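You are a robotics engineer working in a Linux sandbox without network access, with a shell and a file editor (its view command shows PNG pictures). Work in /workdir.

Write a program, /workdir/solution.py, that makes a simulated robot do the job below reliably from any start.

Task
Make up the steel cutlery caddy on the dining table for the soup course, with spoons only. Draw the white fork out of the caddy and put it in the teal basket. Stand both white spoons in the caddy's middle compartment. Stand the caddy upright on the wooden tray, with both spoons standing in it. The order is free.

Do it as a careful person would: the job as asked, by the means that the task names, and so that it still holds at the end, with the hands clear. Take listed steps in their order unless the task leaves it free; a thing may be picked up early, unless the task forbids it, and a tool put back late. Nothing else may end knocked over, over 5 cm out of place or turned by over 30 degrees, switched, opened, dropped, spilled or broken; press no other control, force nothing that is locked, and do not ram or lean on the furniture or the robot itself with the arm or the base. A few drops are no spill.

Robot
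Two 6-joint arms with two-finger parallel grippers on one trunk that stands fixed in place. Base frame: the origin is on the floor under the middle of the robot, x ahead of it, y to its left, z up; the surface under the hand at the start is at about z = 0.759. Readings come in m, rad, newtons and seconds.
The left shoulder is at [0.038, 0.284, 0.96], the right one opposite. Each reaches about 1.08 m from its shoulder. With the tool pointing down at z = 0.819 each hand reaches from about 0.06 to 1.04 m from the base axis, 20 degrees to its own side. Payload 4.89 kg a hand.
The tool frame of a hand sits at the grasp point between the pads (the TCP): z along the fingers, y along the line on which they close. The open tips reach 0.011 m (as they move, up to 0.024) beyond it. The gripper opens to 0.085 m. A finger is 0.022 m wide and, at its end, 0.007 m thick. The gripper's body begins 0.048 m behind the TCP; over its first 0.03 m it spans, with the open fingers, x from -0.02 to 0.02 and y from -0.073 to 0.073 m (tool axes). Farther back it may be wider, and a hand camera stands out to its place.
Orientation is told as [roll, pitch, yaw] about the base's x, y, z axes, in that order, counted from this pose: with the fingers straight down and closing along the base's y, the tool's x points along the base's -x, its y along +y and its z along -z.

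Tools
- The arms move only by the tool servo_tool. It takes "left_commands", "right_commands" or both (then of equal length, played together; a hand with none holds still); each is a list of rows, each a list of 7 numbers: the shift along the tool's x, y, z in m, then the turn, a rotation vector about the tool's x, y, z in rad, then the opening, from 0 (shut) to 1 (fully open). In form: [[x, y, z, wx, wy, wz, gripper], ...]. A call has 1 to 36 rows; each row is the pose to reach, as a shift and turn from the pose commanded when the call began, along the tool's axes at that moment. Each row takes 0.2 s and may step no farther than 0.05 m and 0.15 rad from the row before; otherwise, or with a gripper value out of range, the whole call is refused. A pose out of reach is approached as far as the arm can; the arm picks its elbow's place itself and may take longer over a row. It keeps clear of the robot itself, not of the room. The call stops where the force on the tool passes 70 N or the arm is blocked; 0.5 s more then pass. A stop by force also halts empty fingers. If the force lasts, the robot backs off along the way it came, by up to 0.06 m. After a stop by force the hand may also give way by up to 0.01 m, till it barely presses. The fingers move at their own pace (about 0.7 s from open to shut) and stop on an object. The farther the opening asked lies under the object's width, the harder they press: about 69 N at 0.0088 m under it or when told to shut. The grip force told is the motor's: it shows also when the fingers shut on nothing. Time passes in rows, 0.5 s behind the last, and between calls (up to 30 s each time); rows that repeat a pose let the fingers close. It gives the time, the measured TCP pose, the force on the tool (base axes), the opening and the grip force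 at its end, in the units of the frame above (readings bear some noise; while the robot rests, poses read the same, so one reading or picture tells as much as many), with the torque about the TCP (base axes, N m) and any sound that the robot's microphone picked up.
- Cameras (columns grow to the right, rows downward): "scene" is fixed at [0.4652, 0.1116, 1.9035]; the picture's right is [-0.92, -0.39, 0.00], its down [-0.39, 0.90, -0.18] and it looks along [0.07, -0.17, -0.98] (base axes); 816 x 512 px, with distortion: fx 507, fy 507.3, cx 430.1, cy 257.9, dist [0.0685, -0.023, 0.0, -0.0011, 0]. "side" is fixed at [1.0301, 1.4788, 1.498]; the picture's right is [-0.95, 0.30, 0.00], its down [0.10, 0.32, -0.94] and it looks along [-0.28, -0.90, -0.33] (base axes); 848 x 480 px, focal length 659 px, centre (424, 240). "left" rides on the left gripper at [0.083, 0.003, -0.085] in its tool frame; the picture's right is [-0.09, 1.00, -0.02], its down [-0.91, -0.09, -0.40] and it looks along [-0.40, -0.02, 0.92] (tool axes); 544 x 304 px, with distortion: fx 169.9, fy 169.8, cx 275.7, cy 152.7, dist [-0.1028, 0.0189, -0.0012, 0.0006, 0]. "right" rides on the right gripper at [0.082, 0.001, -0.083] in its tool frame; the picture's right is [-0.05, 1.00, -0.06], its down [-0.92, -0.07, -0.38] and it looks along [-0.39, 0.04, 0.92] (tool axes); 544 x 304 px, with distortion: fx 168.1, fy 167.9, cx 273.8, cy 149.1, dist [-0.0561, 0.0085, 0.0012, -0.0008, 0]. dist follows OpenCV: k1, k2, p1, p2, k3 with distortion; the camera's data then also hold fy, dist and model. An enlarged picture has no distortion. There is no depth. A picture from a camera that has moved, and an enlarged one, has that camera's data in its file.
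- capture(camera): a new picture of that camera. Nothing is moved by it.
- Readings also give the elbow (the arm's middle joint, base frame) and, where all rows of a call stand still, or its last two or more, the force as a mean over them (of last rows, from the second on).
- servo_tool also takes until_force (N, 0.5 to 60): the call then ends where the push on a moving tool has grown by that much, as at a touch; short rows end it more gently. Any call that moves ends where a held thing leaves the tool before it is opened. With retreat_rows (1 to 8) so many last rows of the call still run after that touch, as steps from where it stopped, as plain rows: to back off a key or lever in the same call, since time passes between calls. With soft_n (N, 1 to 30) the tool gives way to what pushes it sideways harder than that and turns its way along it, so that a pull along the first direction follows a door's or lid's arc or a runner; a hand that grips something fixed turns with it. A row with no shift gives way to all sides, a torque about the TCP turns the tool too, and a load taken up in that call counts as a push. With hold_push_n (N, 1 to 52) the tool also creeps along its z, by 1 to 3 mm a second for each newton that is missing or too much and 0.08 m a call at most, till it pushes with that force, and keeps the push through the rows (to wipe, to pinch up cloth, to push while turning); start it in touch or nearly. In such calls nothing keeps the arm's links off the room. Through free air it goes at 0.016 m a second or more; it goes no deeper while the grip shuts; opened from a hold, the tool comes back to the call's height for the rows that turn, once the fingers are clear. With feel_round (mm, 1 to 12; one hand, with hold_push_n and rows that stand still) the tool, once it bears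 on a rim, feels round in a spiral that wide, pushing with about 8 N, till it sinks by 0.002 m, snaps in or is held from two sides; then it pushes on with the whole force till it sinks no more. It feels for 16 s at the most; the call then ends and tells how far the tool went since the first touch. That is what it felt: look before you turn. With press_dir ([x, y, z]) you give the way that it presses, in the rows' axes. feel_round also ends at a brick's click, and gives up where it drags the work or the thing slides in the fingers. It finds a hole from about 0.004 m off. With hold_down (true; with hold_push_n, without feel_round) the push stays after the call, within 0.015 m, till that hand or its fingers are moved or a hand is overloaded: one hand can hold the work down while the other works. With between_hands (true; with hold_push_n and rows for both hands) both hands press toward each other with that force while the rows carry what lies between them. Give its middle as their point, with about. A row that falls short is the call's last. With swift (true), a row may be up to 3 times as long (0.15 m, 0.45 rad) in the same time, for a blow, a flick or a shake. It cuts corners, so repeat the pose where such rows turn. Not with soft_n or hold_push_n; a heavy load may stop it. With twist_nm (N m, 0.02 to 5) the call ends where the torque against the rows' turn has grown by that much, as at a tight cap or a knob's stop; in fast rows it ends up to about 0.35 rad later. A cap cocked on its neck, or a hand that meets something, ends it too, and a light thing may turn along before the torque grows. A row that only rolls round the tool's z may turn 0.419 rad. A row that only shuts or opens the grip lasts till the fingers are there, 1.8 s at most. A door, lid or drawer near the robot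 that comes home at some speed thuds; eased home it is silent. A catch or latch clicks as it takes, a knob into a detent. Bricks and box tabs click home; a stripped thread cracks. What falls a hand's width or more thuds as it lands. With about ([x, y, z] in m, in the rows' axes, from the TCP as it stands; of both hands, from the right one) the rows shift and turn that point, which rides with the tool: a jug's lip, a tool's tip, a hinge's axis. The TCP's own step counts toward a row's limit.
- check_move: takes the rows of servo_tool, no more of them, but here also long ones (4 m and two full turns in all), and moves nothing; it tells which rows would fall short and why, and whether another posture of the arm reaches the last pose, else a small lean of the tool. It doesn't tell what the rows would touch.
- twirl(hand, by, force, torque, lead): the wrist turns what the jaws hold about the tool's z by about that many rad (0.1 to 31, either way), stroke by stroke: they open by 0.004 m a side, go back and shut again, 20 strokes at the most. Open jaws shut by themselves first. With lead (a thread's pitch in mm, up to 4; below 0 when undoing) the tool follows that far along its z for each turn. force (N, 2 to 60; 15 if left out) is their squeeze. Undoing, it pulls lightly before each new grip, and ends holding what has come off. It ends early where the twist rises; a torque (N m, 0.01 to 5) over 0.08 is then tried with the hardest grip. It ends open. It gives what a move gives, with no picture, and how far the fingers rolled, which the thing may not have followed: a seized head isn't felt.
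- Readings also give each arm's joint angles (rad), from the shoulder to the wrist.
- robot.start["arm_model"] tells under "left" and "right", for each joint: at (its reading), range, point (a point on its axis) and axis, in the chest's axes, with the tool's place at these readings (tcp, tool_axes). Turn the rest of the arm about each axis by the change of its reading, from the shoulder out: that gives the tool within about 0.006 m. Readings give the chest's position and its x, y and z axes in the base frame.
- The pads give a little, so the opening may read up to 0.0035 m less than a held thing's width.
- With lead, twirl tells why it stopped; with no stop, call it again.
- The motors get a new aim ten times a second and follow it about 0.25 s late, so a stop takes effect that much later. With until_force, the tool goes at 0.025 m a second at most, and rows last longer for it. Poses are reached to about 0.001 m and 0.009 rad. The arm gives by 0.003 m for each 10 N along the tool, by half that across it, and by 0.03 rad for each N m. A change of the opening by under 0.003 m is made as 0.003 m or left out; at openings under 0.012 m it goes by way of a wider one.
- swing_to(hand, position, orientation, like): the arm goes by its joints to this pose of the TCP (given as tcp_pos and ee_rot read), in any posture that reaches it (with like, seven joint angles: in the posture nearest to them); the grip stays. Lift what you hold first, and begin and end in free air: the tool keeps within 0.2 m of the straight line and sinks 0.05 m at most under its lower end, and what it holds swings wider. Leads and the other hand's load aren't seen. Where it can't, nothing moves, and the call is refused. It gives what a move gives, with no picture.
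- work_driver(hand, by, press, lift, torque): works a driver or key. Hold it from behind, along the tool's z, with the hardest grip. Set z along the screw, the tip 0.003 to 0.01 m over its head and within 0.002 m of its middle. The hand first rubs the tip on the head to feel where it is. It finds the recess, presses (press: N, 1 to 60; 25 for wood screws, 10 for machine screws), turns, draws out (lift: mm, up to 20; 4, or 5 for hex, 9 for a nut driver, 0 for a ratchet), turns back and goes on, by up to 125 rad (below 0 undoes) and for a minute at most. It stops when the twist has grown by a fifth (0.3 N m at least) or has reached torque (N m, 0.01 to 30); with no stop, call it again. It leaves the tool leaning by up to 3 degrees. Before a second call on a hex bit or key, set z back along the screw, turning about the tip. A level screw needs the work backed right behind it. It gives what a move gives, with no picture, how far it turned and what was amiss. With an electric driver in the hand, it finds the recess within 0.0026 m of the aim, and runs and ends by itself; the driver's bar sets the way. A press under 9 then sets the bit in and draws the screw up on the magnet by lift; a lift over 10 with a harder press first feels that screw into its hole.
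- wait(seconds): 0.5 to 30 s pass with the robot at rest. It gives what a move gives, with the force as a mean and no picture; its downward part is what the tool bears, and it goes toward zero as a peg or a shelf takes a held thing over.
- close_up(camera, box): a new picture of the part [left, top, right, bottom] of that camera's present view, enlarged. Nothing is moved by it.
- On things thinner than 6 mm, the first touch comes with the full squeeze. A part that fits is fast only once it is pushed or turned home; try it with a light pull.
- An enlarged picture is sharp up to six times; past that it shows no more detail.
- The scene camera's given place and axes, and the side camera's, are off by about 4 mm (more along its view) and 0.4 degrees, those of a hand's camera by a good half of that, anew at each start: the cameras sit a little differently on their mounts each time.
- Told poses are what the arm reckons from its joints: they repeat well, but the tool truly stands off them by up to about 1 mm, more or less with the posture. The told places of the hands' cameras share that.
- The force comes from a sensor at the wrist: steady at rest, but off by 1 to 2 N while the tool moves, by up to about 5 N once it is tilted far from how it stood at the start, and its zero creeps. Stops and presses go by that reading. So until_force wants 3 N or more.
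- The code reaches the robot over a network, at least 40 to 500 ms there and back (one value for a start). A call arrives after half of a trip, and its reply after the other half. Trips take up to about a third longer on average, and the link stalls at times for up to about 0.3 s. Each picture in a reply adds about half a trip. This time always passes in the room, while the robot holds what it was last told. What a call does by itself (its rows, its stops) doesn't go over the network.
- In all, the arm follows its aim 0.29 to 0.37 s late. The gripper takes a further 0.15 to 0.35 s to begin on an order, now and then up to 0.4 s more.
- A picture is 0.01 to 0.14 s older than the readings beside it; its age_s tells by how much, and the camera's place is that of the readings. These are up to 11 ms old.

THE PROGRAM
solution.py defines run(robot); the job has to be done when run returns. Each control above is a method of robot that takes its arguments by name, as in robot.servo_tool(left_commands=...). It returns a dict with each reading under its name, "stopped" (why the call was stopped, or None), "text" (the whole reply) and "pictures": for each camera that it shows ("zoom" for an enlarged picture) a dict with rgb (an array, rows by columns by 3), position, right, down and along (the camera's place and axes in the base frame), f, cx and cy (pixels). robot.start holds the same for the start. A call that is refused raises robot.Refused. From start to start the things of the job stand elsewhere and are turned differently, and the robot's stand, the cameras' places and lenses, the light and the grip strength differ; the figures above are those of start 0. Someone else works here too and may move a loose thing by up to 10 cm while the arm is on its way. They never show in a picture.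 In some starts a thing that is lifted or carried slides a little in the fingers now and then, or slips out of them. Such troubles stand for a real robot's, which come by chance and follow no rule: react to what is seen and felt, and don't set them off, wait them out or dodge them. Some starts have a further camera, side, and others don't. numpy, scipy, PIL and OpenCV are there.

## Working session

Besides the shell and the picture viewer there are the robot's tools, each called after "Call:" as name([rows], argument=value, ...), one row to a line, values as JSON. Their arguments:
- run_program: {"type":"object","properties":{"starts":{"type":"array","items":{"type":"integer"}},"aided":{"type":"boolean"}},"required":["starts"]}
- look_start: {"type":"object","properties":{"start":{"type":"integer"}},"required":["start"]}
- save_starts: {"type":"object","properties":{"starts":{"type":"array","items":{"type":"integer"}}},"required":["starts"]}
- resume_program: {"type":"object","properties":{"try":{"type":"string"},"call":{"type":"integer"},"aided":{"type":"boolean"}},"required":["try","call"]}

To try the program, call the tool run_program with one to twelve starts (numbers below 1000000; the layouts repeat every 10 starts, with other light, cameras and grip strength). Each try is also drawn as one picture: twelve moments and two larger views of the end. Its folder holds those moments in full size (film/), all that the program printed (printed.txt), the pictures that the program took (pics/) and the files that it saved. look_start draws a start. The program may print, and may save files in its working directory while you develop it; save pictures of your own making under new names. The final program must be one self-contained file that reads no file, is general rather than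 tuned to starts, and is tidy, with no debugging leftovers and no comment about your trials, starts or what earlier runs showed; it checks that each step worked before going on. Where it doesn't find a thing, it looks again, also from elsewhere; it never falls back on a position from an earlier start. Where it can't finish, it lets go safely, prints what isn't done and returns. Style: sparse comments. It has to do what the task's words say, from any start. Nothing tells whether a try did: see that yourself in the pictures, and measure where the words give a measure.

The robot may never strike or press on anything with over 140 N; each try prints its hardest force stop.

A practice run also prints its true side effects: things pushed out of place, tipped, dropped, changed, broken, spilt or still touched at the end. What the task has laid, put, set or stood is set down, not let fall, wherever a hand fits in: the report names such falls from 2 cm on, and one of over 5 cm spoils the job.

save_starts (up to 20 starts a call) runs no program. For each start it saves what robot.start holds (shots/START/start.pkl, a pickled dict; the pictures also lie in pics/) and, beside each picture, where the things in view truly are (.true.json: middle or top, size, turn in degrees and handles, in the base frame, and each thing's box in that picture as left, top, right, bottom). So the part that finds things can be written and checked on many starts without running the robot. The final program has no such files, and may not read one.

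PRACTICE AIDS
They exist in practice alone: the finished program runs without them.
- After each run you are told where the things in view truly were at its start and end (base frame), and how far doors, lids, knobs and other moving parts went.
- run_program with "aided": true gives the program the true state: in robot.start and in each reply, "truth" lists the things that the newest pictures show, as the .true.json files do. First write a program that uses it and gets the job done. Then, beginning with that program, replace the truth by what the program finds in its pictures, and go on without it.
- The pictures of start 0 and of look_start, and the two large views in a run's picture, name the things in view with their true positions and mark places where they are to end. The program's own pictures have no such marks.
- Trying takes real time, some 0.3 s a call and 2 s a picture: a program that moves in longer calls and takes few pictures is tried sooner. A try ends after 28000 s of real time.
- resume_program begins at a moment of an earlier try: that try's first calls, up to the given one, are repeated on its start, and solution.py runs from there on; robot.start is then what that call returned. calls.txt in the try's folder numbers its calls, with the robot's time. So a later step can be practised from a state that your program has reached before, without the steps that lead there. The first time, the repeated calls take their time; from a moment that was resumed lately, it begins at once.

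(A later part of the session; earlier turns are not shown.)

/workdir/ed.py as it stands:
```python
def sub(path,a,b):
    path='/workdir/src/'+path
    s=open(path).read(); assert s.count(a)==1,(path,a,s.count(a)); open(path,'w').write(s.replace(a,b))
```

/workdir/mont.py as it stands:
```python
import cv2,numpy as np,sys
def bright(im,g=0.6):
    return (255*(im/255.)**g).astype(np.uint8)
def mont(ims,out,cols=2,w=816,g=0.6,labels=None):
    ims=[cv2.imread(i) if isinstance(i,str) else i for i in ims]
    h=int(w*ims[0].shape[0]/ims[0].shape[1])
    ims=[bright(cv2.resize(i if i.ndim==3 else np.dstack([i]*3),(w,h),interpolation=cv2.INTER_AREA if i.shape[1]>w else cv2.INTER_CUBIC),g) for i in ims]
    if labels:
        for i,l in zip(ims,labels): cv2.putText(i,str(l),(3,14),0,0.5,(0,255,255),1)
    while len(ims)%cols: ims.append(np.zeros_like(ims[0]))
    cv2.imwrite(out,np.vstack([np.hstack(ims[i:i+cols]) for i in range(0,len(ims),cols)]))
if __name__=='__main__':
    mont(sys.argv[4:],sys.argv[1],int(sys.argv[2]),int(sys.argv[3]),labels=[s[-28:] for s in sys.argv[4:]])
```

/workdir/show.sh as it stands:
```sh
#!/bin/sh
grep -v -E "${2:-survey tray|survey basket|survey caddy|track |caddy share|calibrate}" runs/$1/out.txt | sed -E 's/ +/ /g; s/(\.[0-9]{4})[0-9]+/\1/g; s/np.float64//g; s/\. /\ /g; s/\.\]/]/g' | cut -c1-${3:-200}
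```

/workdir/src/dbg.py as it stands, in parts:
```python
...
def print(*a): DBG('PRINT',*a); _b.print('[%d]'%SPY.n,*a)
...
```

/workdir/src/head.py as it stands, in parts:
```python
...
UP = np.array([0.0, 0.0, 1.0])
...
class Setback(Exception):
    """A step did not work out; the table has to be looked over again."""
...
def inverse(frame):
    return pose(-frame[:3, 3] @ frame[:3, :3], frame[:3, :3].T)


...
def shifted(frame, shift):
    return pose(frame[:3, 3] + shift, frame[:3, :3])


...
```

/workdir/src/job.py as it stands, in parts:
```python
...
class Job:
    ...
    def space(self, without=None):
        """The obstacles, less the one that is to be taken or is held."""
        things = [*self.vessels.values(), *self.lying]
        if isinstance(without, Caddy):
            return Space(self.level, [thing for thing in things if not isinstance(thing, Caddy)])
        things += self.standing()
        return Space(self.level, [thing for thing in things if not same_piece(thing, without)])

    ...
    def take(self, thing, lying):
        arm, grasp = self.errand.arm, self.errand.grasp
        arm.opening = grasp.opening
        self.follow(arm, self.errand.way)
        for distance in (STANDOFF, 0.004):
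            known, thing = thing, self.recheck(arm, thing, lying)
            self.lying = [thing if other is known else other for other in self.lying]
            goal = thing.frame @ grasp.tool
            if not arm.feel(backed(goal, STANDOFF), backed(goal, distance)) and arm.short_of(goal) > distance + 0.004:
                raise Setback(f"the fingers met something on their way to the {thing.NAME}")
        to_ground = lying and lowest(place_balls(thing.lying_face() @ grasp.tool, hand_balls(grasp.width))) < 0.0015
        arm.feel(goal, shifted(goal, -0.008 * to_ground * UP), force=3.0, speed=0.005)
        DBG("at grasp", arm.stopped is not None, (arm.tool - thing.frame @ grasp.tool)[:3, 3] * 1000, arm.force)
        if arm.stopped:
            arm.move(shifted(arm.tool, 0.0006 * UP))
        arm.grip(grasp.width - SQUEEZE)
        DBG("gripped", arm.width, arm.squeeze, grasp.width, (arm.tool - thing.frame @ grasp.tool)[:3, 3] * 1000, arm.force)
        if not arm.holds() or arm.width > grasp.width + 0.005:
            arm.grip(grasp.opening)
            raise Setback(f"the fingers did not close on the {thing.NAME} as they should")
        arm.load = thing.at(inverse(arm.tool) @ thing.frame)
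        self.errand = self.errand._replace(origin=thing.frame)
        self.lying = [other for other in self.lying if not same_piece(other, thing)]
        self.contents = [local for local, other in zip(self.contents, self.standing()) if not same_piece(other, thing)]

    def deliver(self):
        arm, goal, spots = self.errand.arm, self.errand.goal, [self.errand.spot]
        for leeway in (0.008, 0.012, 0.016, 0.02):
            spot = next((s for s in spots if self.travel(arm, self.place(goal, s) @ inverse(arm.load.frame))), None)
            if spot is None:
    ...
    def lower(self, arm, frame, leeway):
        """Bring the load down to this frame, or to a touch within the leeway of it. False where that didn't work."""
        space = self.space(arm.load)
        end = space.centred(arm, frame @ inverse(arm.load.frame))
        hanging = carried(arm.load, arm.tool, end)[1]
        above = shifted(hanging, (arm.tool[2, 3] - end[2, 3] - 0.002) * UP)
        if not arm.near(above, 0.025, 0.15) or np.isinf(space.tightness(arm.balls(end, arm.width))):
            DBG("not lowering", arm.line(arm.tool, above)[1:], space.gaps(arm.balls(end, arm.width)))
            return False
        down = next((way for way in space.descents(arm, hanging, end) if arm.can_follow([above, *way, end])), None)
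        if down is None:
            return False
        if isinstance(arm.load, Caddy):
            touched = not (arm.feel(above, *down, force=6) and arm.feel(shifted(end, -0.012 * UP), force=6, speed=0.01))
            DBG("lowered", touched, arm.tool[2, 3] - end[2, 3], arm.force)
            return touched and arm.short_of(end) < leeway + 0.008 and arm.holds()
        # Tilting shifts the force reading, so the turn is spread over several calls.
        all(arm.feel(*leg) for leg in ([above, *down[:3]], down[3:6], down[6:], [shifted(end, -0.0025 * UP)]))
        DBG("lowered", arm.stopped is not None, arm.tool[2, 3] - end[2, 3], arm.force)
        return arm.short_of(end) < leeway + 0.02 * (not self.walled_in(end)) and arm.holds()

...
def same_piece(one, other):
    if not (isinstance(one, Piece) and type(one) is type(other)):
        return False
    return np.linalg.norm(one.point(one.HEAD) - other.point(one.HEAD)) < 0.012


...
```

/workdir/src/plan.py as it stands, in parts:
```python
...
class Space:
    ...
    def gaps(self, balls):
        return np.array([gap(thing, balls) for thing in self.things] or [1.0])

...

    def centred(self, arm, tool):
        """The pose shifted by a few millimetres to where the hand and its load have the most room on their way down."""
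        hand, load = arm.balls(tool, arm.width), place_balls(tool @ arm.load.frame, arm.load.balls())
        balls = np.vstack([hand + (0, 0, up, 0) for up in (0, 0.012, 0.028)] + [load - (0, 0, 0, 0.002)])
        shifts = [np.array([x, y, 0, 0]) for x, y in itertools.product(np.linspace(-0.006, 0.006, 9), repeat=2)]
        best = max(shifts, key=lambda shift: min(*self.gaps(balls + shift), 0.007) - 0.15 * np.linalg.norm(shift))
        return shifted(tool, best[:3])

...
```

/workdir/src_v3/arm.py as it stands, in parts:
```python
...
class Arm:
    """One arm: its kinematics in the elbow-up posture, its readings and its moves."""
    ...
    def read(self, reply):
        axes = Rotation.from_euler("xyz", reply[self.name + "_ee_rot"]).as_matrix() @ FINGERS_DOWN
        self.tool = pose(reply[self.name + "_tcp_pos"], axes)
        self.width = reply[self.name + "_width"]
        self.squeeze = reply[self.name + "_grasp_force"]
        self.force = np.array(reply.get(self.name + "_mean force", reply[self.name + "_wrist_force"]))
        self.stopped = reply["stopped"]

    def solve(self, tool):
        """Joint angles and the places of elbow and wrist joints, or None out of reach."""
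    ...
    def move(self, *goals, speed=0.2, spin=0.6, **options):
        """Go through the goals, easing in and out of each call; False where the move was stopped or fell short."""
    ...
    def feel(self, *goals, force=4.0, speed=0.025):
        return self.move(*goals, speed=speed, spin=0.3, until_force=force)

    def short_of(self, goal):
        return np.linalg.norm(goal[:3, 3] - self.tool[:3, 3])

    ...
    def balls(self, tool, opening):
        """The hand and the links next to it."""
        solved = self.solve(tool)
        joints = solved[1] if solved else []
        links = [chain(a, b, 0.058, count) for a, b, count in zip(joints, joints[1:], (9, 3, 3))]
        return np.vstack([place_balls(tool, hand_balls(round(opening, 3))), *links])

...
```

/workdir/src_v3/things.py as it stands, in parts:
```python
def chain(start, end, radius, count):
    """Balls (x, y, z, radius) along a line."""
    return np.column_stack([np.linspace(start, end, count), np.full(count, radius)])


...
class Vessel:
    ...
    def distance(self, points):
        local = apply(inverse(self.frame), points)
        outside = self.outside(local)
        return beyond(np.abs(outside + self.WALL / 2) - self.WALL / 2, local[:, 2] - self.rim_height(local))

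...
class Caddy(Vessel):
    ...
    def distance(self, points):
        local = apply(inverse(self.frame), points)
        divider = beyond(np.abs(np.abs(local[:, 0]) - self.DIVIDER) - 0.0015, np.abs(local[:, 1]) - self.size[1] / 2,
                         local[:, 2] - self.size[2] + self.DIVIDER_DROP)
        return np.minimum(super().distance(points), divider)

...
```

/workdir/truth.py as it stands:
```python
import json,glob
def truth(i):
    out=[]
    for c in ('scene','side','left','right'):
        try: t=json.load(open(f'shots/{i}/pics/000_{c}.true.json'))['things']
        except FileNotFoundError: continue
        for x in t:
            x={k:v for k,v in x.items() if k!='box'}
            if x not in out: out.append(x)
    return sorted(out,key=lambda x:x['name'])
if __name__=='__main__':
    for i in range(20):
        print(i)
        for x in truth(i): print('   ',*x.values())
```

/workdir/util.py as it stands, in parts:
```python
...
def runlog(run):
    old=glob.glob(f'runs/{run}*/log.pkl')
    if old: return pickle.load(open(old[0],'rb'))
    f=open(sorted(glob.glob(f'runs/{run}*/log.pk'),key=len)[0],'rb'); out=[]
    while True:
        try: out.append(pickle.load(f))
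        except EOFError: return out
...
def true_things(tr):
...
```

View /workdir/runs/020_start153/film.png

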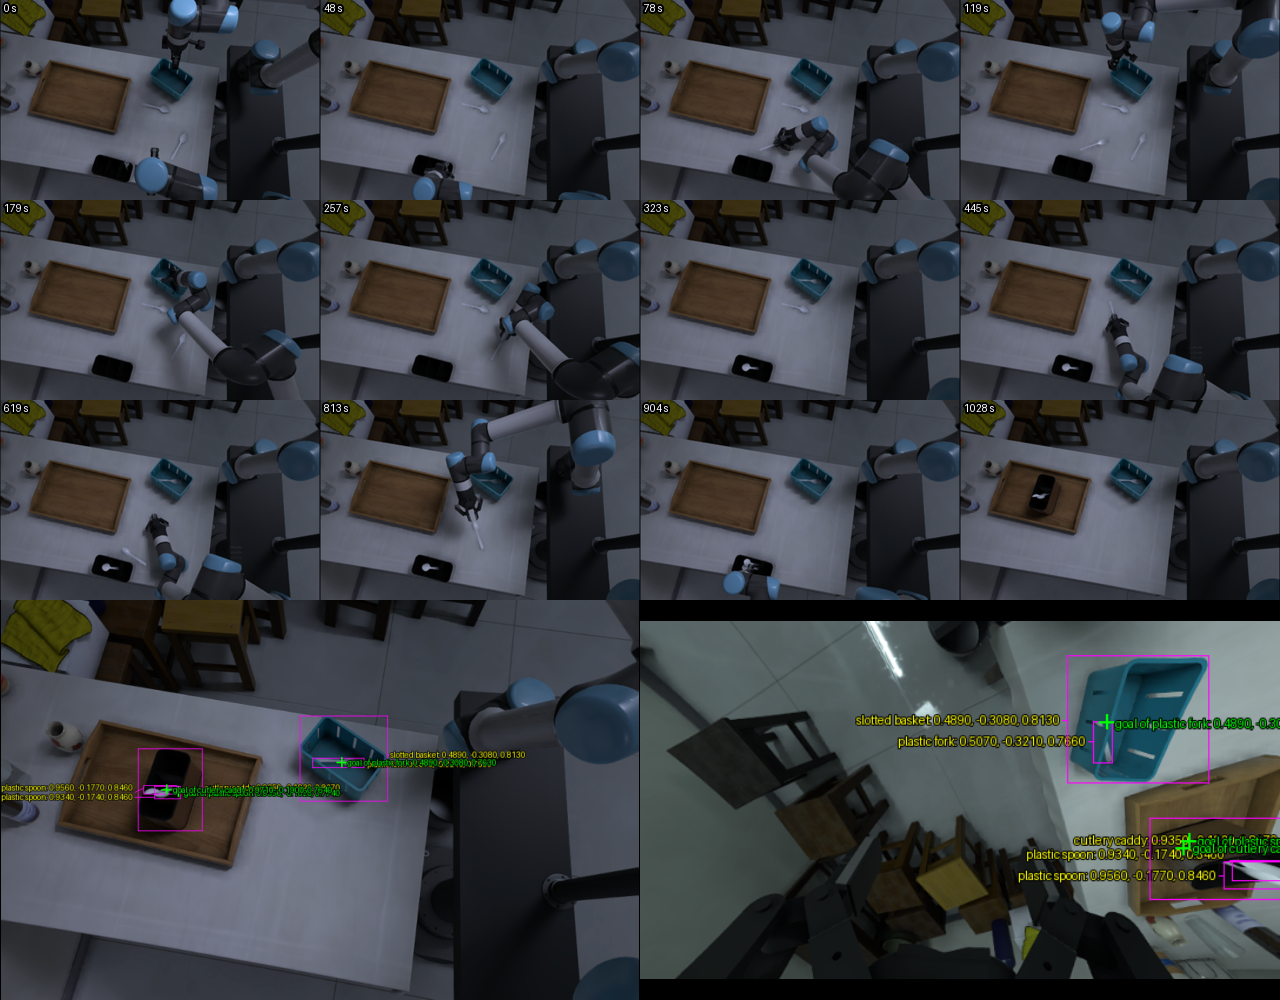

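```bash
cd /workdir && python3 -c "
from util import *
a=cv2.imread('runs/020_start153/film/07_445s.png');b=cv2.imread('runs/020_start154/film/06_164s.png');c=cv2.imread('start0/pics/000_side.png')
print(a.shape,b.shape,c.shape)
ims=[cv2.resize(bright(i.astype(np.float32)),(816,512)) for i in (a,b,c)]
cv2.imwrite('v/a.png',np.vstack([np.hstack(ims[:2]),np.hstack([ims[2],ims[2]*0])]))
l=runlog('020_start154')
for n,k,a,r in l:
    if n in (85,87,88,89,91,92): print(n,k,[(t['name'],t.get('centre',t.get('top')),t.get('yaw')) for t in r.get('truth',[]) if 'basket' in t['name']])
"
```

```text
(400, 640, 3) (400, 640, 3) (480, 848, 3)
85 servo_tool [('slotted basket', [0.528, -0.293, 0.82], 104.0)]
87 servo_tool [('slotted basket', [0.528, -0.292, 0.82], 104.0)]
88 servo_tool [('slotted basket', [0.53, -0.289, 0.82], 104.0)]
89 servo_tool [('slotted basket', [0.53, -0.288, 0.82], 104.0)]
91 servo_tool [('slotted basket', [0.531, -0.288, 0.82], 104.0)]
92 servo_tool [('slotted basket', [0.531, -0.288, 0.82], 104.0)]
```

View /workdir/v/a.png

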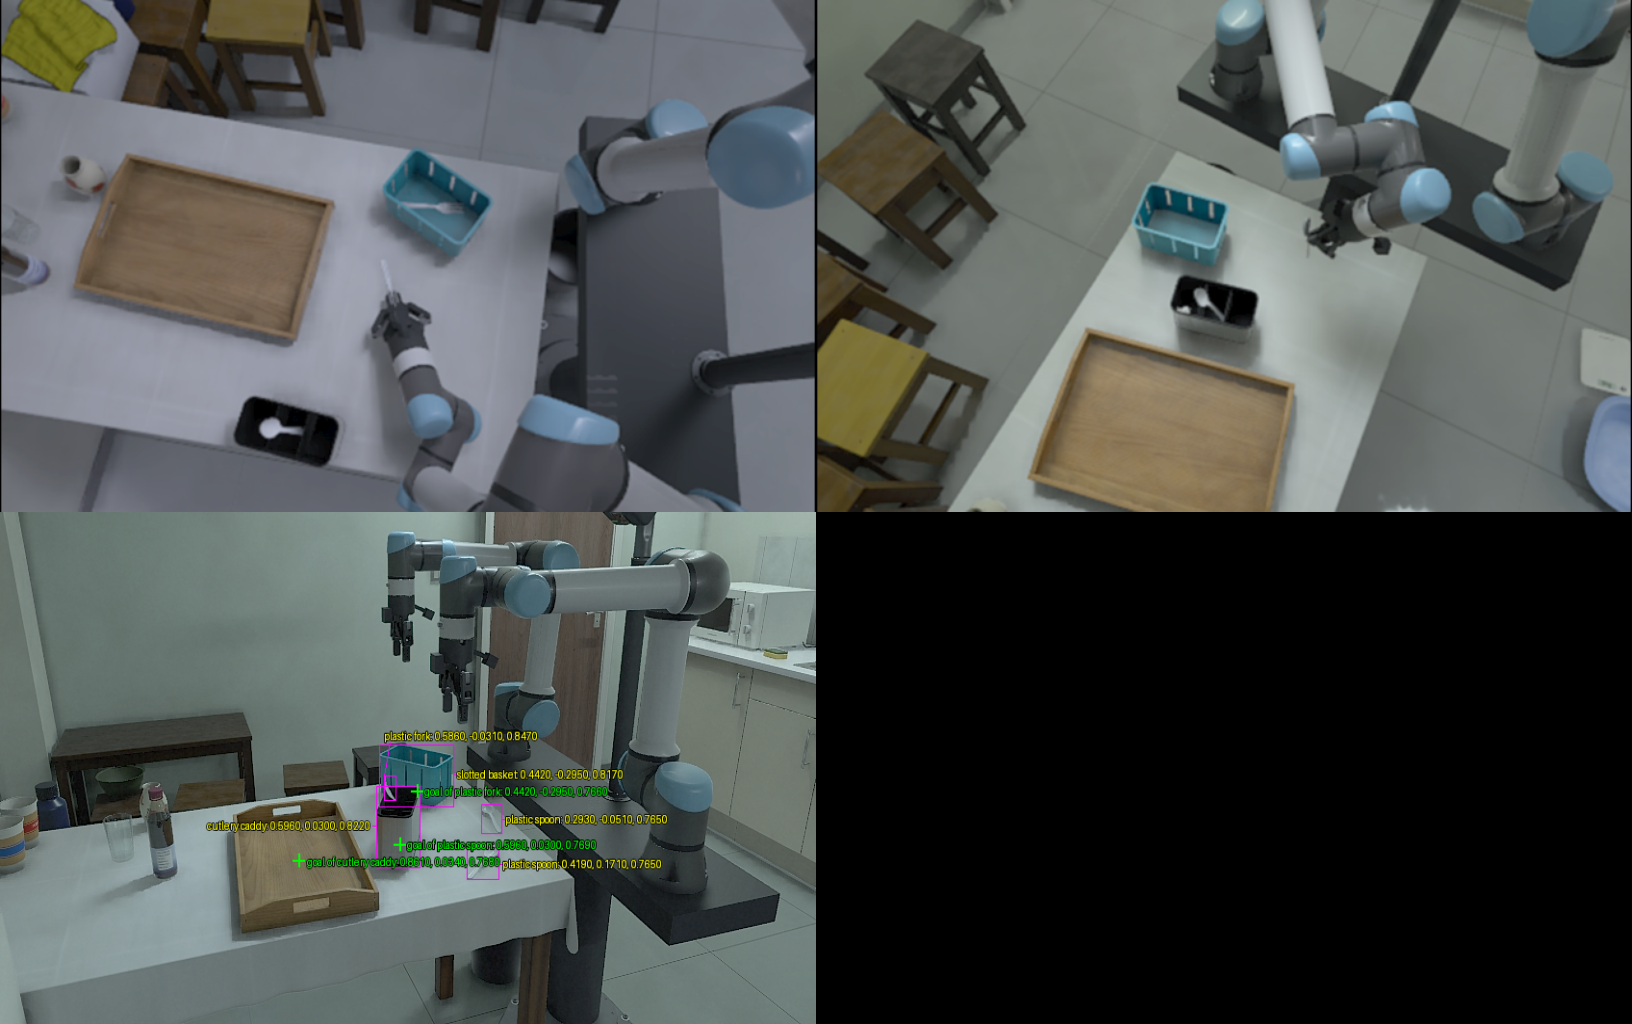

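```bash
cd /workdir && cat t4all.sh; cat > t23.py <<'E'
from util import *
import sys
exec(open('src/arm.py').read())
class R: pass
rows=[]
for run in sorted(os.listdir('runs')):
    if run[:3]<sys.argv[1]: continue
    try: log=runlog(run)
    except Exception: continue
    r=R(); r.start=log[0][3]; r.start.setdefault('stopped',None)
    if 'arm_model' not in r.start or not r.start.get('truth'): continue
    arms={h:Arm(r,h) for h in('left','right')}
    best={}
    for n,k,a,rep in log:
        if 'left_tcp_pos' not in rep or not rep.get('truth'): continue
        try: T=true_things(rep['truth'])
        except Exception: continue
        if 'tray' not in T: continue
        lev=T['tray'].frame[2,3]
        for h,arm in arms.items():
            arm.read({**rep,'stopped':None}); s=arm.solve(arm.tool)
            if not s: continue
            j=s[1]
            for name,P in (('fore',np.linspace(j[0],j[1],9)),('w1',np.linspace(j[1],j[2],4)[2:]),('w2',np.linspace(j[2],j[3],3)[1:])):
                d=min([P[:,2].min()-lev]+[T[v].distance(P).min() for v in('caddy','basket','tray') if v in T])
                if d<best.get(name,(9,))[0]: best[name]=(round(d,3),n)
    if best and min(v[0] for v in best.values())<0.11: print(run,{k:(float(v[0]),v[1]) for k,v in best.items()})
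E
python3 t23.py 006
```

```text
#!/bin/sh
export OMP_NUM_THREADS=1
python3 t4.py 0 1 2 3 4 > /tmp/t4_a.txt 2>&1 &
python3 t4.py 5 6 7 8 9 > /tmp/t4_b.txt 2>&1; wait
cat /tmp/t4_a.txt /tmp/t4_b.txt | sed -E 's/ +/ /g; s/\. /\ /g; s/\.\]/]/g'
009_start4 {'fore': (0.146, 26), 'w1': (0.144, 26), 'w2': (0.09, 110)}
013_start34 {'fore': (0.13, 83), 'w1': (0.129, 84), 'w2': (0.091, 58)}
015_start30 {'fore': (0.172, 81), 'w1': (0.172, 81), 'w2': (0.091, 179)}
015_start32 {'fore': (0.155, 118), 'w1': (0.125, 78), 'w2': (0.077, 78)}
015_start34 {'fore': (0.145, 114), 'w1': (0.163, 114), 'w2': (0.074, 113)}
015_start35 {'fore': (0.102, 71), 'w1': (0.103, 71), 'w2': (0.11, 71)}
015_start36 {'fore': (0.104, 110), 'w1': (0.077, 107), 'w2': (0.077, 107)}
015_start37 {'fore': (0.177, 172), 'w1': (0.163, 164), 'w2': (0.084, 166)}
015_start38 {'fore': (0.077, 100), 'w1': (0.082, 100), 'w2': (0.112, 100)}
015_start39 {'fore': (0.062, 143), 'w1': (0.062, 143), 'w2': (0.101, 143)}
016_start102 {'fore': (0.152, 108), 'w1': (0.122, 69), 'w2': (0.078, 69)}
016_start103 {'fore': (0.085, 90), 'w1': (0.105, 91), 'w2': (0.116, 129)}
016_start104 {'fore': (0.14, 39), 'w1': (0.14, 39), 'w2': (0.079, 73)}
016_start105 {'fore': (0.098, 74), 'w1': (0.097, 74), 'w2': (0.098, 74)}
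016_start106 {'fore': (0.111, 118), 'w1': (0.075, 115), 'w2': (0.076, 115)}
016_start107 {'fore': (0.164, 170), 'w1': (0.165, 68), 'w2': (0.085, 168)}
016_start109 {'fore': (0.087, 125), 'w1': (0.087, 125), 'w2': (0.127, 125)}
017_start109 {'fore': (0.064, 143), 'w1': (0.064, 143), 'w2': (0.103, 143)}
017_start112 {'fore': (0.151, 175), 'w1': (0.121, 137), 'w2': (0.077, 137)}
017_start114 {'fore': (0.146, 35), 'w1': (0.146, 35), 'w2': (0.08, 111)}
017_start115 {'fore': (0.093, 83), 'w1': (0.092, 83), 'w2': (0.093, 83)}
017_start116 {'fore': (0.109, 169), 'w1': (0.073, 165), 'w2': (0.076, 165)}
017_start117 {'fore': (0.141, 99), 'w1': (0.146, 105), 'w2': (0.089, 170)}
018_start120 {'fore': (0.141, 142), 'w1': (0.158, 67), 'w2': (0.091, 142)}
018_start124 {'fore': (0.169, 260), 'w1': (0.174, 26), 'w2': (0.105, 259)}
018_start125 {'fore': (0.086, 181), 'w1': (0.084, 181), 'w2': (0.091, 181)}
018_start126 {'fore': (0.135, 65), 'w1': (0.099, 62), 'w2': (0.102, 65)}
018_start127 {'fore': (0.165, 225), 'w1': (0.162, 62), 'w2': (0.089, 189)}
018_start128 {'fore': (0.102, 142), 'w1': (0.102, 142), 'w2': (0.101, 221)}
018_start129 {'fore': (0.065, 162), 'w1': (0.065, 162), 'w2': (0.104, 162)}
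020_start152 {'fore': (0.121, 297), 'w1': (0.119, 111), 'w2': (0.075, 112)}
020_start153 {'fore': (0.069, 304), 'w1': (0.069, 304), 'w2': (0.107, 409)}
020_start154 {'fore': (0.068, 88), 'w1': (0.069, 89), 'w2': (0.074, 89)}
020_start155 {'fore': (0.095, 154), 'w1': (0.094, 153), 'w2': (0.097, 154)}
020_start156 {'fore': (0.075, 274), 'w1': (0.075, 274), 'w2': (0.108, 274)}
020_start159 {'fore': (0.087, 108), 'w1': (0.087, 108), 'w2': (0.127, 108)}
```

```bash
cd /workdir && ./t4all.sh > v/t4_before.txt 2>&1; grep -v gaps v/t4_before.txt | cut -c1-130
```

```text
== layout 0
plan 3.75 right pad [92 1 16] tilt 42 roll -6 open 0.022 lean 25 -> 33 slack 0.79 0.43 spot [91 47 5] yaw -146 elev 14 face 1
plan 4.46 left pad [90 0 14] tilt 30 roll 0 open 0.023 lean 30 -> 45 slack 0.28 0.97 spot [ 4 0 15] yaw 0 elev 75 face 1
plan 4.04 left pad [88 0 16] tilt 60 roll 0 open 0.023 lean 60 -> 15 slack 0.25 1.02 spot [-4 -8 10] yaw 180 elev 75 face 1
plan 2.68 left pad [ 0 -43 100] tilt -0 roll 0 open 0.018 lean 0 -> 0 slack 0.88 0.42 spot [35 0 9] yaw 90 elev 0 face 1
11s
== layout 1
plan 2.86 right pad [90 1 14] tilt 42 roll -6 open 0.018 lean 27 -> 33 slack 0.61 0.89 spot [-91 -47 5] yaw 34 elev 14 face 1
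plan 2.02 right pad [90 0 16] tilt 54 roll 0 open 0.023 lean 54 -> 24 slack 0.36 0.72 spot [-4 0 10] yaw 180 elev 78 face 1
plan 6.45 right pad [88 0 16] tilt 60 roll 0 open 0.023 lean 60 -> 21 slack 0.25 0.72 spot [ -4 -18 10] yaw 180 elev 81 face 1
plan 3.37 left pad [ -4 -43 101] tilt 15 roll 0 open 0.018 lean 15 -> 15 slack 0.37 0.48 spot [-70 0 9] yaw -90 elev 0 face 1
5s
== layout 2
plan 2.68 right pad [90 1 14] tilt 42 roll -6 open 0.018 lean 27 -> 33 slack 1.12 0.32 spot [-91 48 4] yaw -34 elev 14 face 1
plan 2.06 left pad [90 0 16] tilt 54 roll 0 open 0.023 lean 54 -> 24 slack 0.82 0.63 spot [ 4 0 10] yaw 0 elev 78 face 1
plan 6.65 left pad [90 0 15] tilt 48 roll 0 open 0.023 lean 48 -> 33 slack 0.46 0.77 spot [ 4 -18 15] yaw 0 elev 81 face 1
plan 3.41 right pad [ 8 43 102] tilt -30 roll 0 open 0.018 lean 30 -> 30 slack 0.99 0.22 spot [35 0 9] yaw 120 elev 0 face 1
6s
== layout 3
plan 3.02 left pad [90 1 14] tilt 42 roll -6 open 0.018 lean 25 -> 33 slack 1.02 0.77 spot [-91 -47 5] yaw 34 elev 14 face 1
plan 2.60 left pad [86 0 13] tilt 54 roll 0 open 0.023 lean 54 -> 24 slack 0.30 0.87 spot [-4 0 10] yaw 180 elev 78 face 1
plan 6.39 left pad [88 0 16] tilt 60 roll 0 open 0.023 lean 60 -> 21 slack 0.44 0.87 spot [ -4 -18 10] yaw 180 elev 81 face 1
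plan 2.91 right pad [ 0 43 100] tilt -0 roll 0 open 0.018 lean 0 -> 0 slack 0.37 0.57 spot [70 0 9] yaw -90 elev 0 face 1
7s
== layout 4
plan 2.90 right pad [90 1 14] tilt 42 roll -6 open 0.018 lean 27 -> 33 slack 0.74 0.49 spot [-91 48 4] yaw -34 elev 14 face 1
plan 2.14 left pad [90 0 15] tilt 48 roll 0 open 0.023 lean 48 -> 30 slack 0.81 1.14 spot [ 4 0 10] yaw 0 elev 78 face 1
plan 4.03 left pad [88 0 16] tilt 60 roll 0 open 0.023 lean 60 -> 15 slack 0.24 0.45 spot [-4 -8 10] yaw 180 elev 75 face 1
plan 3.05 right pad [ -4 43 101] tilt 15 roll 0 open 0.018 lean 15 -> 15 slack 1.10 0.22 spot [0 0 9] yaw -90 elev 0 face 1
10s
== layout 5
plan 2.72 right pad [90 1 14] tilt 42 roll -6 open 0.018 lean 27 -> 33 slack 0.71 0.88 spot [-91 48 4] yaw -34 elev 14 face 1
plan 2.14 right pad [90 0 16] tilt 54 roll 0 open 0.023 lean 54 -> 24 slack 0.67 0.63 spot [-4 0 10] yaw 180 elev 78 face 1
plan 6.40 left pad [88 0 16] tilt 60 roll 0 open 0.023 lean 60 -> 21 slack 0.26 0.44 spot [ -4 -18 10] yaw 180 elev 81 face 1
plan 2.97 right pad [ -8 43 102] tilt 30 roll 0 open 0.018 lean 30 -> 30 slack 0.62 0.54 spot [0 0 9] yaw 90 elev 0 face 1
9s
== layout 6
plan 4.33 right pad [92 -1 16] tilt 42 roll 6 open 0.018 lean 25 -> 33 slack 0.80 0.59 spot [-91 -48 4] yaw 34 elev 14 face 1
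plan 2.38 left pad [90 0 15] tilt 48 roll 0 open 0.023 lean 48 -> 30 slack 0.60 0.85 spot [ 4 0 10] yaw 0 elev 78 face 1
plan 4.04 left pad [88 0 16] tilt 60 roll 0 open 0.023 lean 60 -> 15 slack 0.64 0.51 spot [-4 8 10] yaw 180 elev 75 face 1
plan 5.20 left pad [ 4 -43 101] tilt -15 roll 0 open 0.018 lean 15 -> 15 slack 0.61 0.35 spot [-105 -72 9] yaw 0 elev 0 face 1
5s
== layout 7
plan 2.75 right pad [90 1 14] tilt 42 roll -6 open 0.022 lean 27 -> 33 slack 1.11 0.86 spot [-91 -47 5] yaw 34 elev 14 face 1
plan 6.05 left pad [90 0 13] tilt 24 roll 0 open 0.023 lean 24 -> 51 slack 0.69 0.55 spot [ 4 0 20] yaw 0 elev 75 face 1
plan 4.07 left pad [88 0 16] tilt 60 roll 0 open 0.023 lean 60 -> 15 slack 0.65 0.13 spot [-4 -8 10] yaw 180 elev 75 face 1
plan 2.44 left pad [ 0 43 100] tilt -0 roll 0 open 0.018 lean 0 -> 0 slack 0.96 0.40 spot [0 0 9] yaw -90 elev 0 face 1
11s
== layout 8
plan 2.81 left pad [90 1 14] tilt 42 roll -6 open 0.018 lean 27 -> 33 slack 0.41 1.02 spot [ 91 -48 4] yaw 146 elev 14 face 1
plan 2.37 right pad [90 0 15] tilt 42 roll 0 open 0.023 lean 42 -> 33 slack 0.63 0.29 spot [-4 0 10] yaw 180 elev 75 face 1
plan 13.06 left pad [84 0 7] tilt -0 roll 0 open 0.024 lean 0 -> 0 slack 0.53 0.84 spot [371 -77 766] yaw 8 elev 0 face 1
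 relocate True
plan 4.17 right pad [88 0 16] tilt 60 roll 0 open 0.023 lean 60 -> 15 slack 0.92 0.16 spot [ 4 8 10] yaw 0 elev 75 face 1
plan 2.37 right pad [ 0 43 100] tilt -0 roll 0 open 0.018 lean 0 -> 0 slack 0.70 0.45 spot [0 0 9] yaw 90 elev 0 face 1
10s
== layout 9
plan 2.85 right pad [90 1 14] tilt 42 roll -6 open 0.018 lean 27 -> 33 slack 0.85 0.95 spot [-91 48 4] yaw -34 elev 14 face 1
plan 2.44 right pad [90 0 16] tilt 54 roll 0 open 0.023 lean 54 -> 24 slack 0.11 1.01 spot [-4 0 10] yaw 180 elev 78 face 1
plan 20.34 left pad [84 0 7] tilt -0 roll 0 open 0.024 lean 0 -> 0 slack 0.87 0.30 spot [646 -9 751] yaw 176 elev 0 face 1
 relocate True
plan 6.52 right pad [88 0 16] tilt 60 roll 0 open 0.023 lean 60 -> 21 slack 0.36 0.95 spot [-4 18 10] yaw 180 elev 81 face 1
plan 3.14 left pad [28 8 97] tilt -0 roll 0 open 0.018 lean 30 -> 30 slack 0.55 0.97 spot [0 0 9] yaw -90 elev 0 face 1
9s
```

```bash
cd /workdir && cp -r src src_v4 && cat > /tmp/e.py <<'E'
from ed import sub
sub('arm.py','''        """The hand and the links next to it."""
        solved = self.solve(tool)
        joints = solved[1] if solved else []
        links = [chain(a, b, 0.058, count) for a, b, count in zip(joints, joints[1:], (9, 3, 3))]
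''','''        """The hand and the links next to it, with a wide berth round the forearm's end."""
        solved = self.solve(tool)
        joints = solved[1] if solved else []
        links = [chain(a, b, 0.062, count) for a, b, count in zip(joints, joints[1:], (9, 4, 3))]
        links += [[[*end, 0.09]] for end in joints[1:2]]
''')
sub('plan.py','''    def centred(self, arm, tool):
        """The pose shifted by a few millimetres to where the hand and its load have the most room on their way down."""''','''    def centred(self, arm, tool, reach, room):
        """The pose shifted aside within this reach, till the hand and its load have that much room to go up or down."""''')
sub('plan.py','np.linspace(-0.006, 0.006, 9), repeat=2)]','np.linspace(-reach, reach, 9), repeat=2)]')
sub('plan.py','min(*self.gaps(balls + shift), 0.007)','min(*self.gaps(balls + shift), room)')
sub('job.py','space.centred(arm, frame @ inverse(arm.load.frame))','space.centred(arm, frame @ inverse(arm.load.frame), 0.006, 0.007)')
sub('job.py','''        if arm.stopped:
            arm.move(shifted(arm.tool, 0.0006 * UP))
''','''        if arm.short_of(goal) > 0.011:
            raise Setback(f"the fingers did not get down to the {thing.NAME}")
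        if arm.stopped:
            arm.move(shifted(arm.tool, 0.0006 * UP))
''')
sub('job.py','''if not same_piece(other, thing)]

    def deliver''','''if not same_piece(other, thing)]
        if lying:
            off_walls = self.space().centred(arm, shifted(arm.tool, 0.004 * UP), 0.024, 0.018)
            if arm.short_of(off_walls) > 0.005:
                arm.feel(off_walls)

    def deliver''')
E
python3 /tmp/e.py 2>&1 || (cp /tmp/e.py e_tmp.py && python3 e_tmp.py; rm e_tmp.py); ./t4all.sh > v/t4_after.txt 2>&1; diff <(grep -v -e gaps -e '^[0-9]*s$' v/t4_before.txt) <(grep -v -e gaps -e '^[0-9]*s$' v/t4_after.txt)
```

```text
2c2
< plan 3.75 right pad [92 1 16] tilt 42 roll -6 open 0.022 lean 25 -> 33 slack 0.79 0.43 spot [91 47 5] yaw -146 elev 14 face 1
---
> plan 3.76 right pad [92 1 16] tilt 42 roll -6 open 0.022 lean 25 -> 33 slack 0.79 0.43 spot [91 47 5] yaw -146 elev 14 face 1
9c9
< plan 6.45 right pad [88 0 16] tilt 60 roll 0 open 0.023 lean 60 -> 21 slack 0.25 0.72 spot [ -4 -18 10] yaw 180 elev 81 face 1
---
> plan 6.46 right pad [88 0 16] tilt 60 roll 0 open 0.023 lean 60 -> 21 slack 0.25 0.72 spot [ -4 -18 10] yaw 180 elev 81 face 1
14c14
< plan 6.65 left pad [90 0 15] tilt 48 roll 0 open 0.023 lean 48 -> 33 slack 0.46 0.77 spot [ 4 -18 15] yaw 0 elev 81 face 1
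---
> plan 6.69 left pad [90 0 15] tilt 48 roll 0 open 0.023 lean 48 -> 33 slack 0.46 0.77 spot [ 4 -18 15] yaw 0 elev 81 face 1
17c17
< plan 3.02 left pad [90 1 14] tilt 42 roll -6 open 0.018 lean 25 -> 33 slack 1.02 0.77 spot [-91 -47 5] yaw 34 elev 14 face 1
---
> plan 3.03 left pad [90 1 14] tilt 42 roll -6 open 0.018 lean 25 -> 33 slack 1.02 0.77 spot [-91 -47 5] yaw 34 elev 14 face 1
19,20c19,20
< plan 6.39 left pad [88 0 16] tilt 60 roll 0 open 0.023 lean 60 -> 21 slack 0.44 0.87 spot [ -4 -18 10] yaw 180 elev 81 face 1
< plan 2.91 right pad [ 0 43 100] tilt -0 roll 0 open 0.018 lean 0 -> 0 slack 0.37 0.57 spot [70 0 9] yaw -90 elev 0 face 1
---
> plan 6.40 left pad [88 0 16] tilt 60 roll 0 open 0.023 lean 60 -> 21 slack 0.44 0.87 spot [ -4 -18 10] yaw 180 elev 81 face 1
> plan 2.92 right pad [ 0 43 100] tilt -0 roll 0 open 0.018 lean 0 -> 0 slack 0.37 0.57 spot [70 0 9] yaw -90 elev 0 face 1
23c23
< plan 2.14 left pad [90 0 15] tilt 48 roll 0 open 0.023 lean 48 -> 30 slack 0.81 1.14 spot [ 4 0 10] yaw 0 elev 78 face 1
---
> plan 2.17 left pad [90 0 15] tilt 48 roll 0 open 0.023 lean 48 -> 30 slack 0.81 1.14 spot [ 4 0 10] yaw 0 elev 78 face 1
28c28
< plan 2.14 right pad [90 0 16] tilt 54 roll 0 open 0.023 lean 54 -> 24 slack 0.67 0.63 spot [-4 0 10] yaw 180 elev 78 face 1
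---
> plan 2.33 right pad [90 0 15] tilt 48 roll 0 open 0.023 lean 48 -> 30 slack 0.72 0.56 spot [-4 0 10] yaw 180 elev 78 face 1
33c33
< plan 2.38 left pad [90 0 15] tilt 48 roll 0 open 0.023 lean 48 -> 30 slack 0.60 0.85 spot [ 4 0 10] yaw 0 elev 78 face 1
---
> plan 2.39 left pad [90 0 15] tilt 48 roll 0 open 0.023 lean 48 -> 30 slack 0.60 0.85 spot [ 4 0 10] yaw 0 elev 78 face 1
39c39
< plan 4.07 left pad [88 0 16] tilt 60 roll 0 open 0.023 lean 60 -> 15 slack 0.65 0.13 spot [-4 -8 10] yaw 180 elev 75 face 1
---
> plan 4.10 left pad [88 0 16] tilt 60 roll 0 open 0.023 lean 60 -> 15 slack 0.65 0.13 spot [-4 -8 10] yaw 180 elev 75 face 1
44c44
< plan 13.06 left pad [84 0 7] tilt -0 roll 0 open 0.024 lean 0 -> 0 slack 0.53 0.84 spot [371 -77 766] yaw 8 elev 0 face 1
---
> plan 13.12 left pad [84 0 7] tilt -0 roll 0 open 0.024 lean 0 -> 0 slack 0.53 0.84 spot [371 -77 766] yaw 8 elev 0 face 1
46c46
< plan 4.17 right pad [88 0 16] tilt 60 roll 0 open 0.023 lean 60 -> 15 slack 0.92 0.16 spot [ 4 8 10] yaw 0 elev 75 face 1
---
> plan 4.19 right pad [88 0 16] tilt 60 roll 0 open 0.023 lean 60 -> 15 slack 0.92 0.16 spot [ 4 8 10] yaw 0 elev 75 face 1
51c51
< plan 20.34 left pad [84 0 7] tilt -0 roll 0 open 0.024 lean 0 -> 0 slack 0.87 0.30 spot [646 -9 751] yaw 176 elev 0 face 1
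---
> plan 20.61 right pad [84 0 7] tilt -0 roll 0 open 0.024 lean 0 -> 0 slack 0.65 0.92 spot [632 -48 751] yaw 146 elev 0 face 1
53,54c53,54
< plan 6.52 right pad [88 0 16] tilt 60 roll 0 open 0.023 lean 60 -> 21 slack 0.36 0.95 spot [-4 18 10] yaw 180 elev 81 face 1
< plan 3.14 left pad [28 8 97] tilt -0 roll 0 open 0.018 lean 30 -> 30 slack 0.55 0.97 spot [0 0 9] yaw -90 elev 0 face 1
---
> plan 6.53 right pad [88 0 16] tilt 60 roll 0 open 0.023 lean 60 -> 21 slack 0.27 0.95 spot [-4 18 10] yaw 180 elev 81 face 1
> plan 3.15 left pad [28 8 97] tilt -0 roll 0 open 0.018 lean 30 -> 30 slack 0.55 0.97 spot [0 0 9] yaw -90 elev 0 face 1
```

```bash
cd /workdir && cat src/e8.py src/e9.py; ./show.sh 020_start152 "hardest press|contents|across|calibrate" 200 | tail -32; echo; ./show.sh 020_start157 "hardest press|contents|across|calibrate" 200 | grep -n "" | tail -60 | head -40
```

```text
def DBG_config():
    rng=np.random.default_rng(int(abs(SPY.start['pictures']['scene']['position'][0])*1e6)+int(SPY.start['pictures']['scene']['rgb'].sum()%1000))
    drops=Counter(); follow=Job.follow
    def f(self,arm,way):
        k=type(arm.load)
        if arm.load is None or drops[k]>=1 or self.errand.goal is None: return follow(self,arm,way)
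        drops[k]+=1
        fine=[arm.line(a,b)[0](t) for a,b in zip(way,way[1:]) for t in (0,.25,.5,.75)]+way[-1:]
        if k is Caddy:
            tray=self.vessels[Tray]; d=rng.uniform(-0.05,0.05)
            i=int(np.argmin([abs(tray.outside(apply(inverse(tray.frame),(t@arm.load.frame)[:3,3]))-d) for t in fine]))
            DBG('DROP caddy at %.3f yaw %.0f'%(d,np.degrees(yaw_of(inverse(tray.frame)@fine[i]@arm.load.frame))))
        else:
            d=rng.uniform(0.03,0.16); i=int(np.argmin([abs(np.linalg.norm((t-way[-1])[:2,3])-d) for t in fine])); DBG('DROP',k.NAME,'%.3f'%d)
        follow(self,arm,fine[:i+2:2]+[fine[i]])
        arm.grip(arm.width+0.005); arm.load=None
        raise Setback('dropped on purpose')
    Job.follow=f

_drops=DBG_config
def DBG_config():
    if SPY.start['pictures']['scene']['rgb'].sum()%5>1: return _drops()
    seen=set(); plan=Job.plan
    def p(self,thing,lying,goal):
        if goal in (Basket,Tray) and goal not in seen:
            seen.add(goal); DBG('FORCED RELAY'); return None
        return plan(self,thing,lying,goal)
    Job.plan=p
[363 692s] askew 0.22 28 caddy [0.12 0.419 0.796] 3 err [-838.4 584 6.2] -28.9deg
[385 723s] caddy share 0.3652 0.7635
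[385 723s] askew 0.75 12 caddy [ 0.946 -0.165 0.792] 32 err [-11.8 -0.1 2.3] -0.4deg
[385 723s] survey tray [ 1.024 -0.07 0.761] 90 err [ 2.7 2.7 -0.5] -0.3deg
[385 723s] survey basket [ 0.327 -0.21 0.763] 85 err [-2.6 4.2 0.4] 0.2deg
[385 723s] survey caddy [ 0.946 -0.165 0.792] 32 err [-11.8 -0.1 2.3] -0.4deg
[385 723s] standing head[ 27 -21 117] foot[-20 36 10] spoon m0.69 [ 1.004 -0.169 0.899] tilt 40 up 0.65 err head[-37 -27 41] foot[ 52 23 -62] true tilt 62
[385 723s] standing head[-11 26 117] foot[ 23 -38 10] spoon m0.78 [ 0.948 -0.148 0.911] tilt 62 up 0.45 err head[-0 -0 0] foot[-0 -3 1] true tilt 62
[385 723s] PRINT No caddy is found that a hand can take now.
[391 739s] known 0.90 tray [ 1.024 -0.07 0.761] 90 err [ 2.7 2.6 -0.5] -0.3deg
[391 739s] known 0.84 basket [ 0.327 -0.209 0.763] 85 err [-2.5 4.8 0.4] 0.2deg
[391 739s] known 0.88 caddy [ 0.947 -0.164 0.792] 32 err [-11.1 0.7 2.2] -0.4deg
[398 750s] caddy share 0.4046 0.7407
[398 750s] askew 0.80 12 caddy [ 0.946 -0.165 0.791] 32 err [-12.2 -0 1.1] -0.2deg
[398 750s] survey tray [ 1.024 -0.07 0.761] 90 err [ 2.7 2.6 -0.5] -0.3deg
[398 750s] survey basket [ 0.327 -0.209 0.763] 85 err [-2.5 4.8 0.4] 0.2deg
[398 750s] survey caddy [ 0.946 -0.165 0.791] 32 err [-12.2 -0 1.1] -0.2deg
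[398 750s] standing head[ 27 -22 117] foot[-20 35 10] spoon m0.75 [ 1.005 -0.169 0.897] tilt 40 up 0.66 err head[-38 -27 41] foot[ 50 24 -63] true tilt 62
[398 750s] standing head[-11 26 117] foot[ 20 -41 10] spoon m0.78 [ 0.949 -0.148 0.91 ] tilt 61 up 0.48 err head[-2 -0 -0] foot[-2 1 2] true tilt 62
[398 750s] PRINT No caddy is found that a hand can take now.
[404 767s] known 0.89 tray [ 1.024 -0.07 0.761] 90 err [ 2.7 2.7 -0.5] -0.3deg
[404 767s] known 0.82 basket [ 0.327 -0.21 0.763] 85 err [-2.5 4.2 0.4] 0.3deg
[404 767s] known 0.87 caddy [ 0.947 -0.165 0.79 ] 31 err [-11.3 0.3 0.9] -0.5deg
[411 778s] caddy share 0.4043 0.7499
[411 778s] askew 0.80 12 caddy [ 0.946 -0.165 0.79 ] 32 err [-11.9 -0.1 0.9] -0.2deg
[411 778s] survey tray [ 1.024 -0.07 0.761] 90 err [ 2.7 2.7 -0.5] -0.3deg
[411 778s] survey basket [ 0.327 -0.21 0.763] 85 err [-2.5 4.2 0.4] 0.3deg
[411 778s] survey caddy [ 0.946 -0.165 0.79 ] 32 err [-11.9 -0.1 0.9] -0.2deg
[411 778s] standing head[ 27 -22 117] foot[-20 35 10] spoon m0.74 [ 1.005 -0.169 0.898] tilt 40 up 0.66 err head[-38 -27 41] foot[ 50 24 -62] true tilt 62
[411 778s] standing head[-11 26 118] foot[ 18 -41 10] spoon m0.78 [ 0.949 -0.148 0.91 ] tilt 61 up 0.48 err head[-1 -0 -0] foot[-1 3 2] true tilt 62
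[413 792s] END [('plastic fork', 175), ('plastic spoon', 62), ('plastic spoon', 124)] cpu 101
[413 792s] PRINT Not done: the caddy does not stand on the tray.

134:[285 436s] survey basket [ 0.466 -0.149 0.764] 40 err [-1.6 -0.6 -0.2] -0.1deg
135:[285 436s] survey caddy [0.774 0.11 0.803] 12 err [-20.1 -4.6 3.1] 0.1deg
136:[285 436s] standing head[ 13 -28 122] foot[11 38 10] spoon m0.70 [0.83 0.093 0.914] tilt 50 up 0.64 err head[-1 -0 -1] foot[-1 -2 -1] true tilt 50
137:[285 436s] standing head[ 34 -15 134] foot[ -3 -17 9] spoon m0.65 [0.851 0.111 0.918] tilt 59 up -0.52 err head[ 1 1 -2] foot[ 2 6 -9] true tilt 48
138:[288 454s] in basket 0.9872 0.0
139:[289 454s] plan 10.32 left pad [ 4 43 101] tilt -15 roll 0 open 0.018 lean 4 -> 15 slack 0.71 0.75 spot [0 0 9] yaw -90 elev 0 face 1
140:[291 459s] track left 0.53 caddy [0.774 0.111 0.803] 12 err [-20 -4.4 3.1] 0.0deg
141:[292 459s] track scene 0.60 caddy [0.774 0.111 0.802] 12 err [-19.7 -4.1 3 ] 0.4deg
142:[294 459s] PRINT Looking again: the caddy is no longer where it was.
143:[300 464s] known 0.87 tray [0.898 0.153 0.764] 100 err [-0.1 1 -0.7] 0.2deg
144:[300 464s] known 0.85 basket [ 0.466 -0.149 0.764] 40 err [-1.7 -0.5 -0.2] -0.0deg
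145:[300 464s] known 0.55 caddy [0.774 0.111 0.802] 12 err [-19.5 -3.9 2.9] 0.2deg
146:[307 474s] caddy share 0.2351 0.2411
147:[307 474s] askew 0.76 19 caddy [0.774 0.11 0.803] 12 err [-20.3 -4.9 3.5] 0.1deg
148:[307 474s] survey tray [0.898 0.153 0.764] 100 err [-0.1 1 -0.7] 0.2deg
149:[307 474s] survey basket [ 0.466 -0.149 0.764] 40 err [-1.7 -0.5 -0.2] -0.0deg
150:[307 474s] survey caddy [0.774 0.11 0.803] 12 err [-20.3 -4.9 3.5] 0.1deg
151:[307 474s] standing head[ 13 -28 121] foot[14 38 10] spoon m0.74 [0.83 0.093 0.914] tilt 51 up 0.63 err head[-1 -1 -1] foot[-1 -0 -2] true tilt 50
152:[307 474s] standing head[ 33 -16 134] foot[ -4 -21 9] spoon m0.80 [0.85 0.11 0.919] tilt 51 up 0.63 err head[ 1 1 -1] foot[ 2 2 -7] true tilt 48
153:[310 492s] in basket 0.9790 0.0
154:[311 492s] plan 20.30 left pad [ 4 43 101] tilt -15 roll 0 open 0.018 lean 4 -> 15 slack 0.71 0.75 spot [0 0 9] yaw -90 elev 0 face 1
155:[313 496s] track left 0.52 caddy [0.774 0.11 0.803] 12 err [-20.4 -4.8 3.4] -0.1deg
156:[314 496s] track scene 0.60 caddy [0.774 0.111 0.803] 13 err [-20 -4.3 3.4] 0.5deg
157:[316 496s] PRINT Looking again: the caddy is no longer where it was.
158:[322 502s] known 0.87 tray [0.898 0.153 0.764] 100 err [-0 1 -0.7] 0.2deg
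159:[322 502s] known 0.84 basket [ 0.466 -0.149 0.764] 40 err [-1.7 -0.6 -0.2] -0.2deg
160:[322 502s] known 0.56 caddy [0.774 0.111 0.803] 12 err [-19.8 -4.1 3.3] 0.2deg
161:[329 511s] caddy share 0.2267 0.2592
162:[329 511s] askew 0.78 19 caddy [0.774 0.11 0.802] 12 err [-20.1 -4.7 2.7] 0.2deg
163:[329 511s] survey tray [0.898 0.153 0.764] 100 err [-0 1 -0.7] 0.2deg
164:[329 511s] survey basket [ 0.466 -0.149 0.764] 40 err [-1.7 -0.6 -0.2] -0.2deg
165:[329 511s] survey caddy [0.774 0.11 0.802] 12 err [-20.1 -4.7 2.7] 0.2deg
166:[329 511s] standing head[ 13 -28 122] foot[13 38 10] spoon m0.69 [0.83 0.093 0.913] tilt 51 up 0.64 err head[-1 -0 -1] foot[-1 -1 -2] true tilt 50
167:[329 511s] standing head[ 33 -16 134] foot[ -4 -20 9] spoon m0.80 [0.85 0.11 0.919] tilt 51 up 0.63 err head[ 1 1 -1] foot[ 1 3 -8] true tilt 48
168:[332 527s] in basket 0.9857 0.0
169:[332 527s] guesses [([0.85, 0.38], (0.72)), ([0.56, -0.03], (0.71)), ([0.8, 0.37], (0.67)), ([0.9, 0.39], (0.61))]
170:[335 534s] examined fork m0.42 [0.884 0.375 0.774] tilt 5 up -1.00 err head[242 -32 427] foot[ 297 -108 355] true tilt 50
171:[338 539s] examined fork m0.58 [ 0.498 -0.05 0.777] tilt 6 up -0.99 err head[-125 -34 -14] foot[77 1 90] true tilt 50
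172:[341 541s] examined fork m0.31 [ 0.546 -0.086 0.768] tilt 0 up 1.00 err head[-128 25 -4] foot[82 -4 96] true tilt 50
173:[344 545s] examined fork m0.50 [0.763 0.366 0.774] tilt 5 up -1.00 err head[ 186 -116 360] foot[371 -32 444] true tilt 50
```

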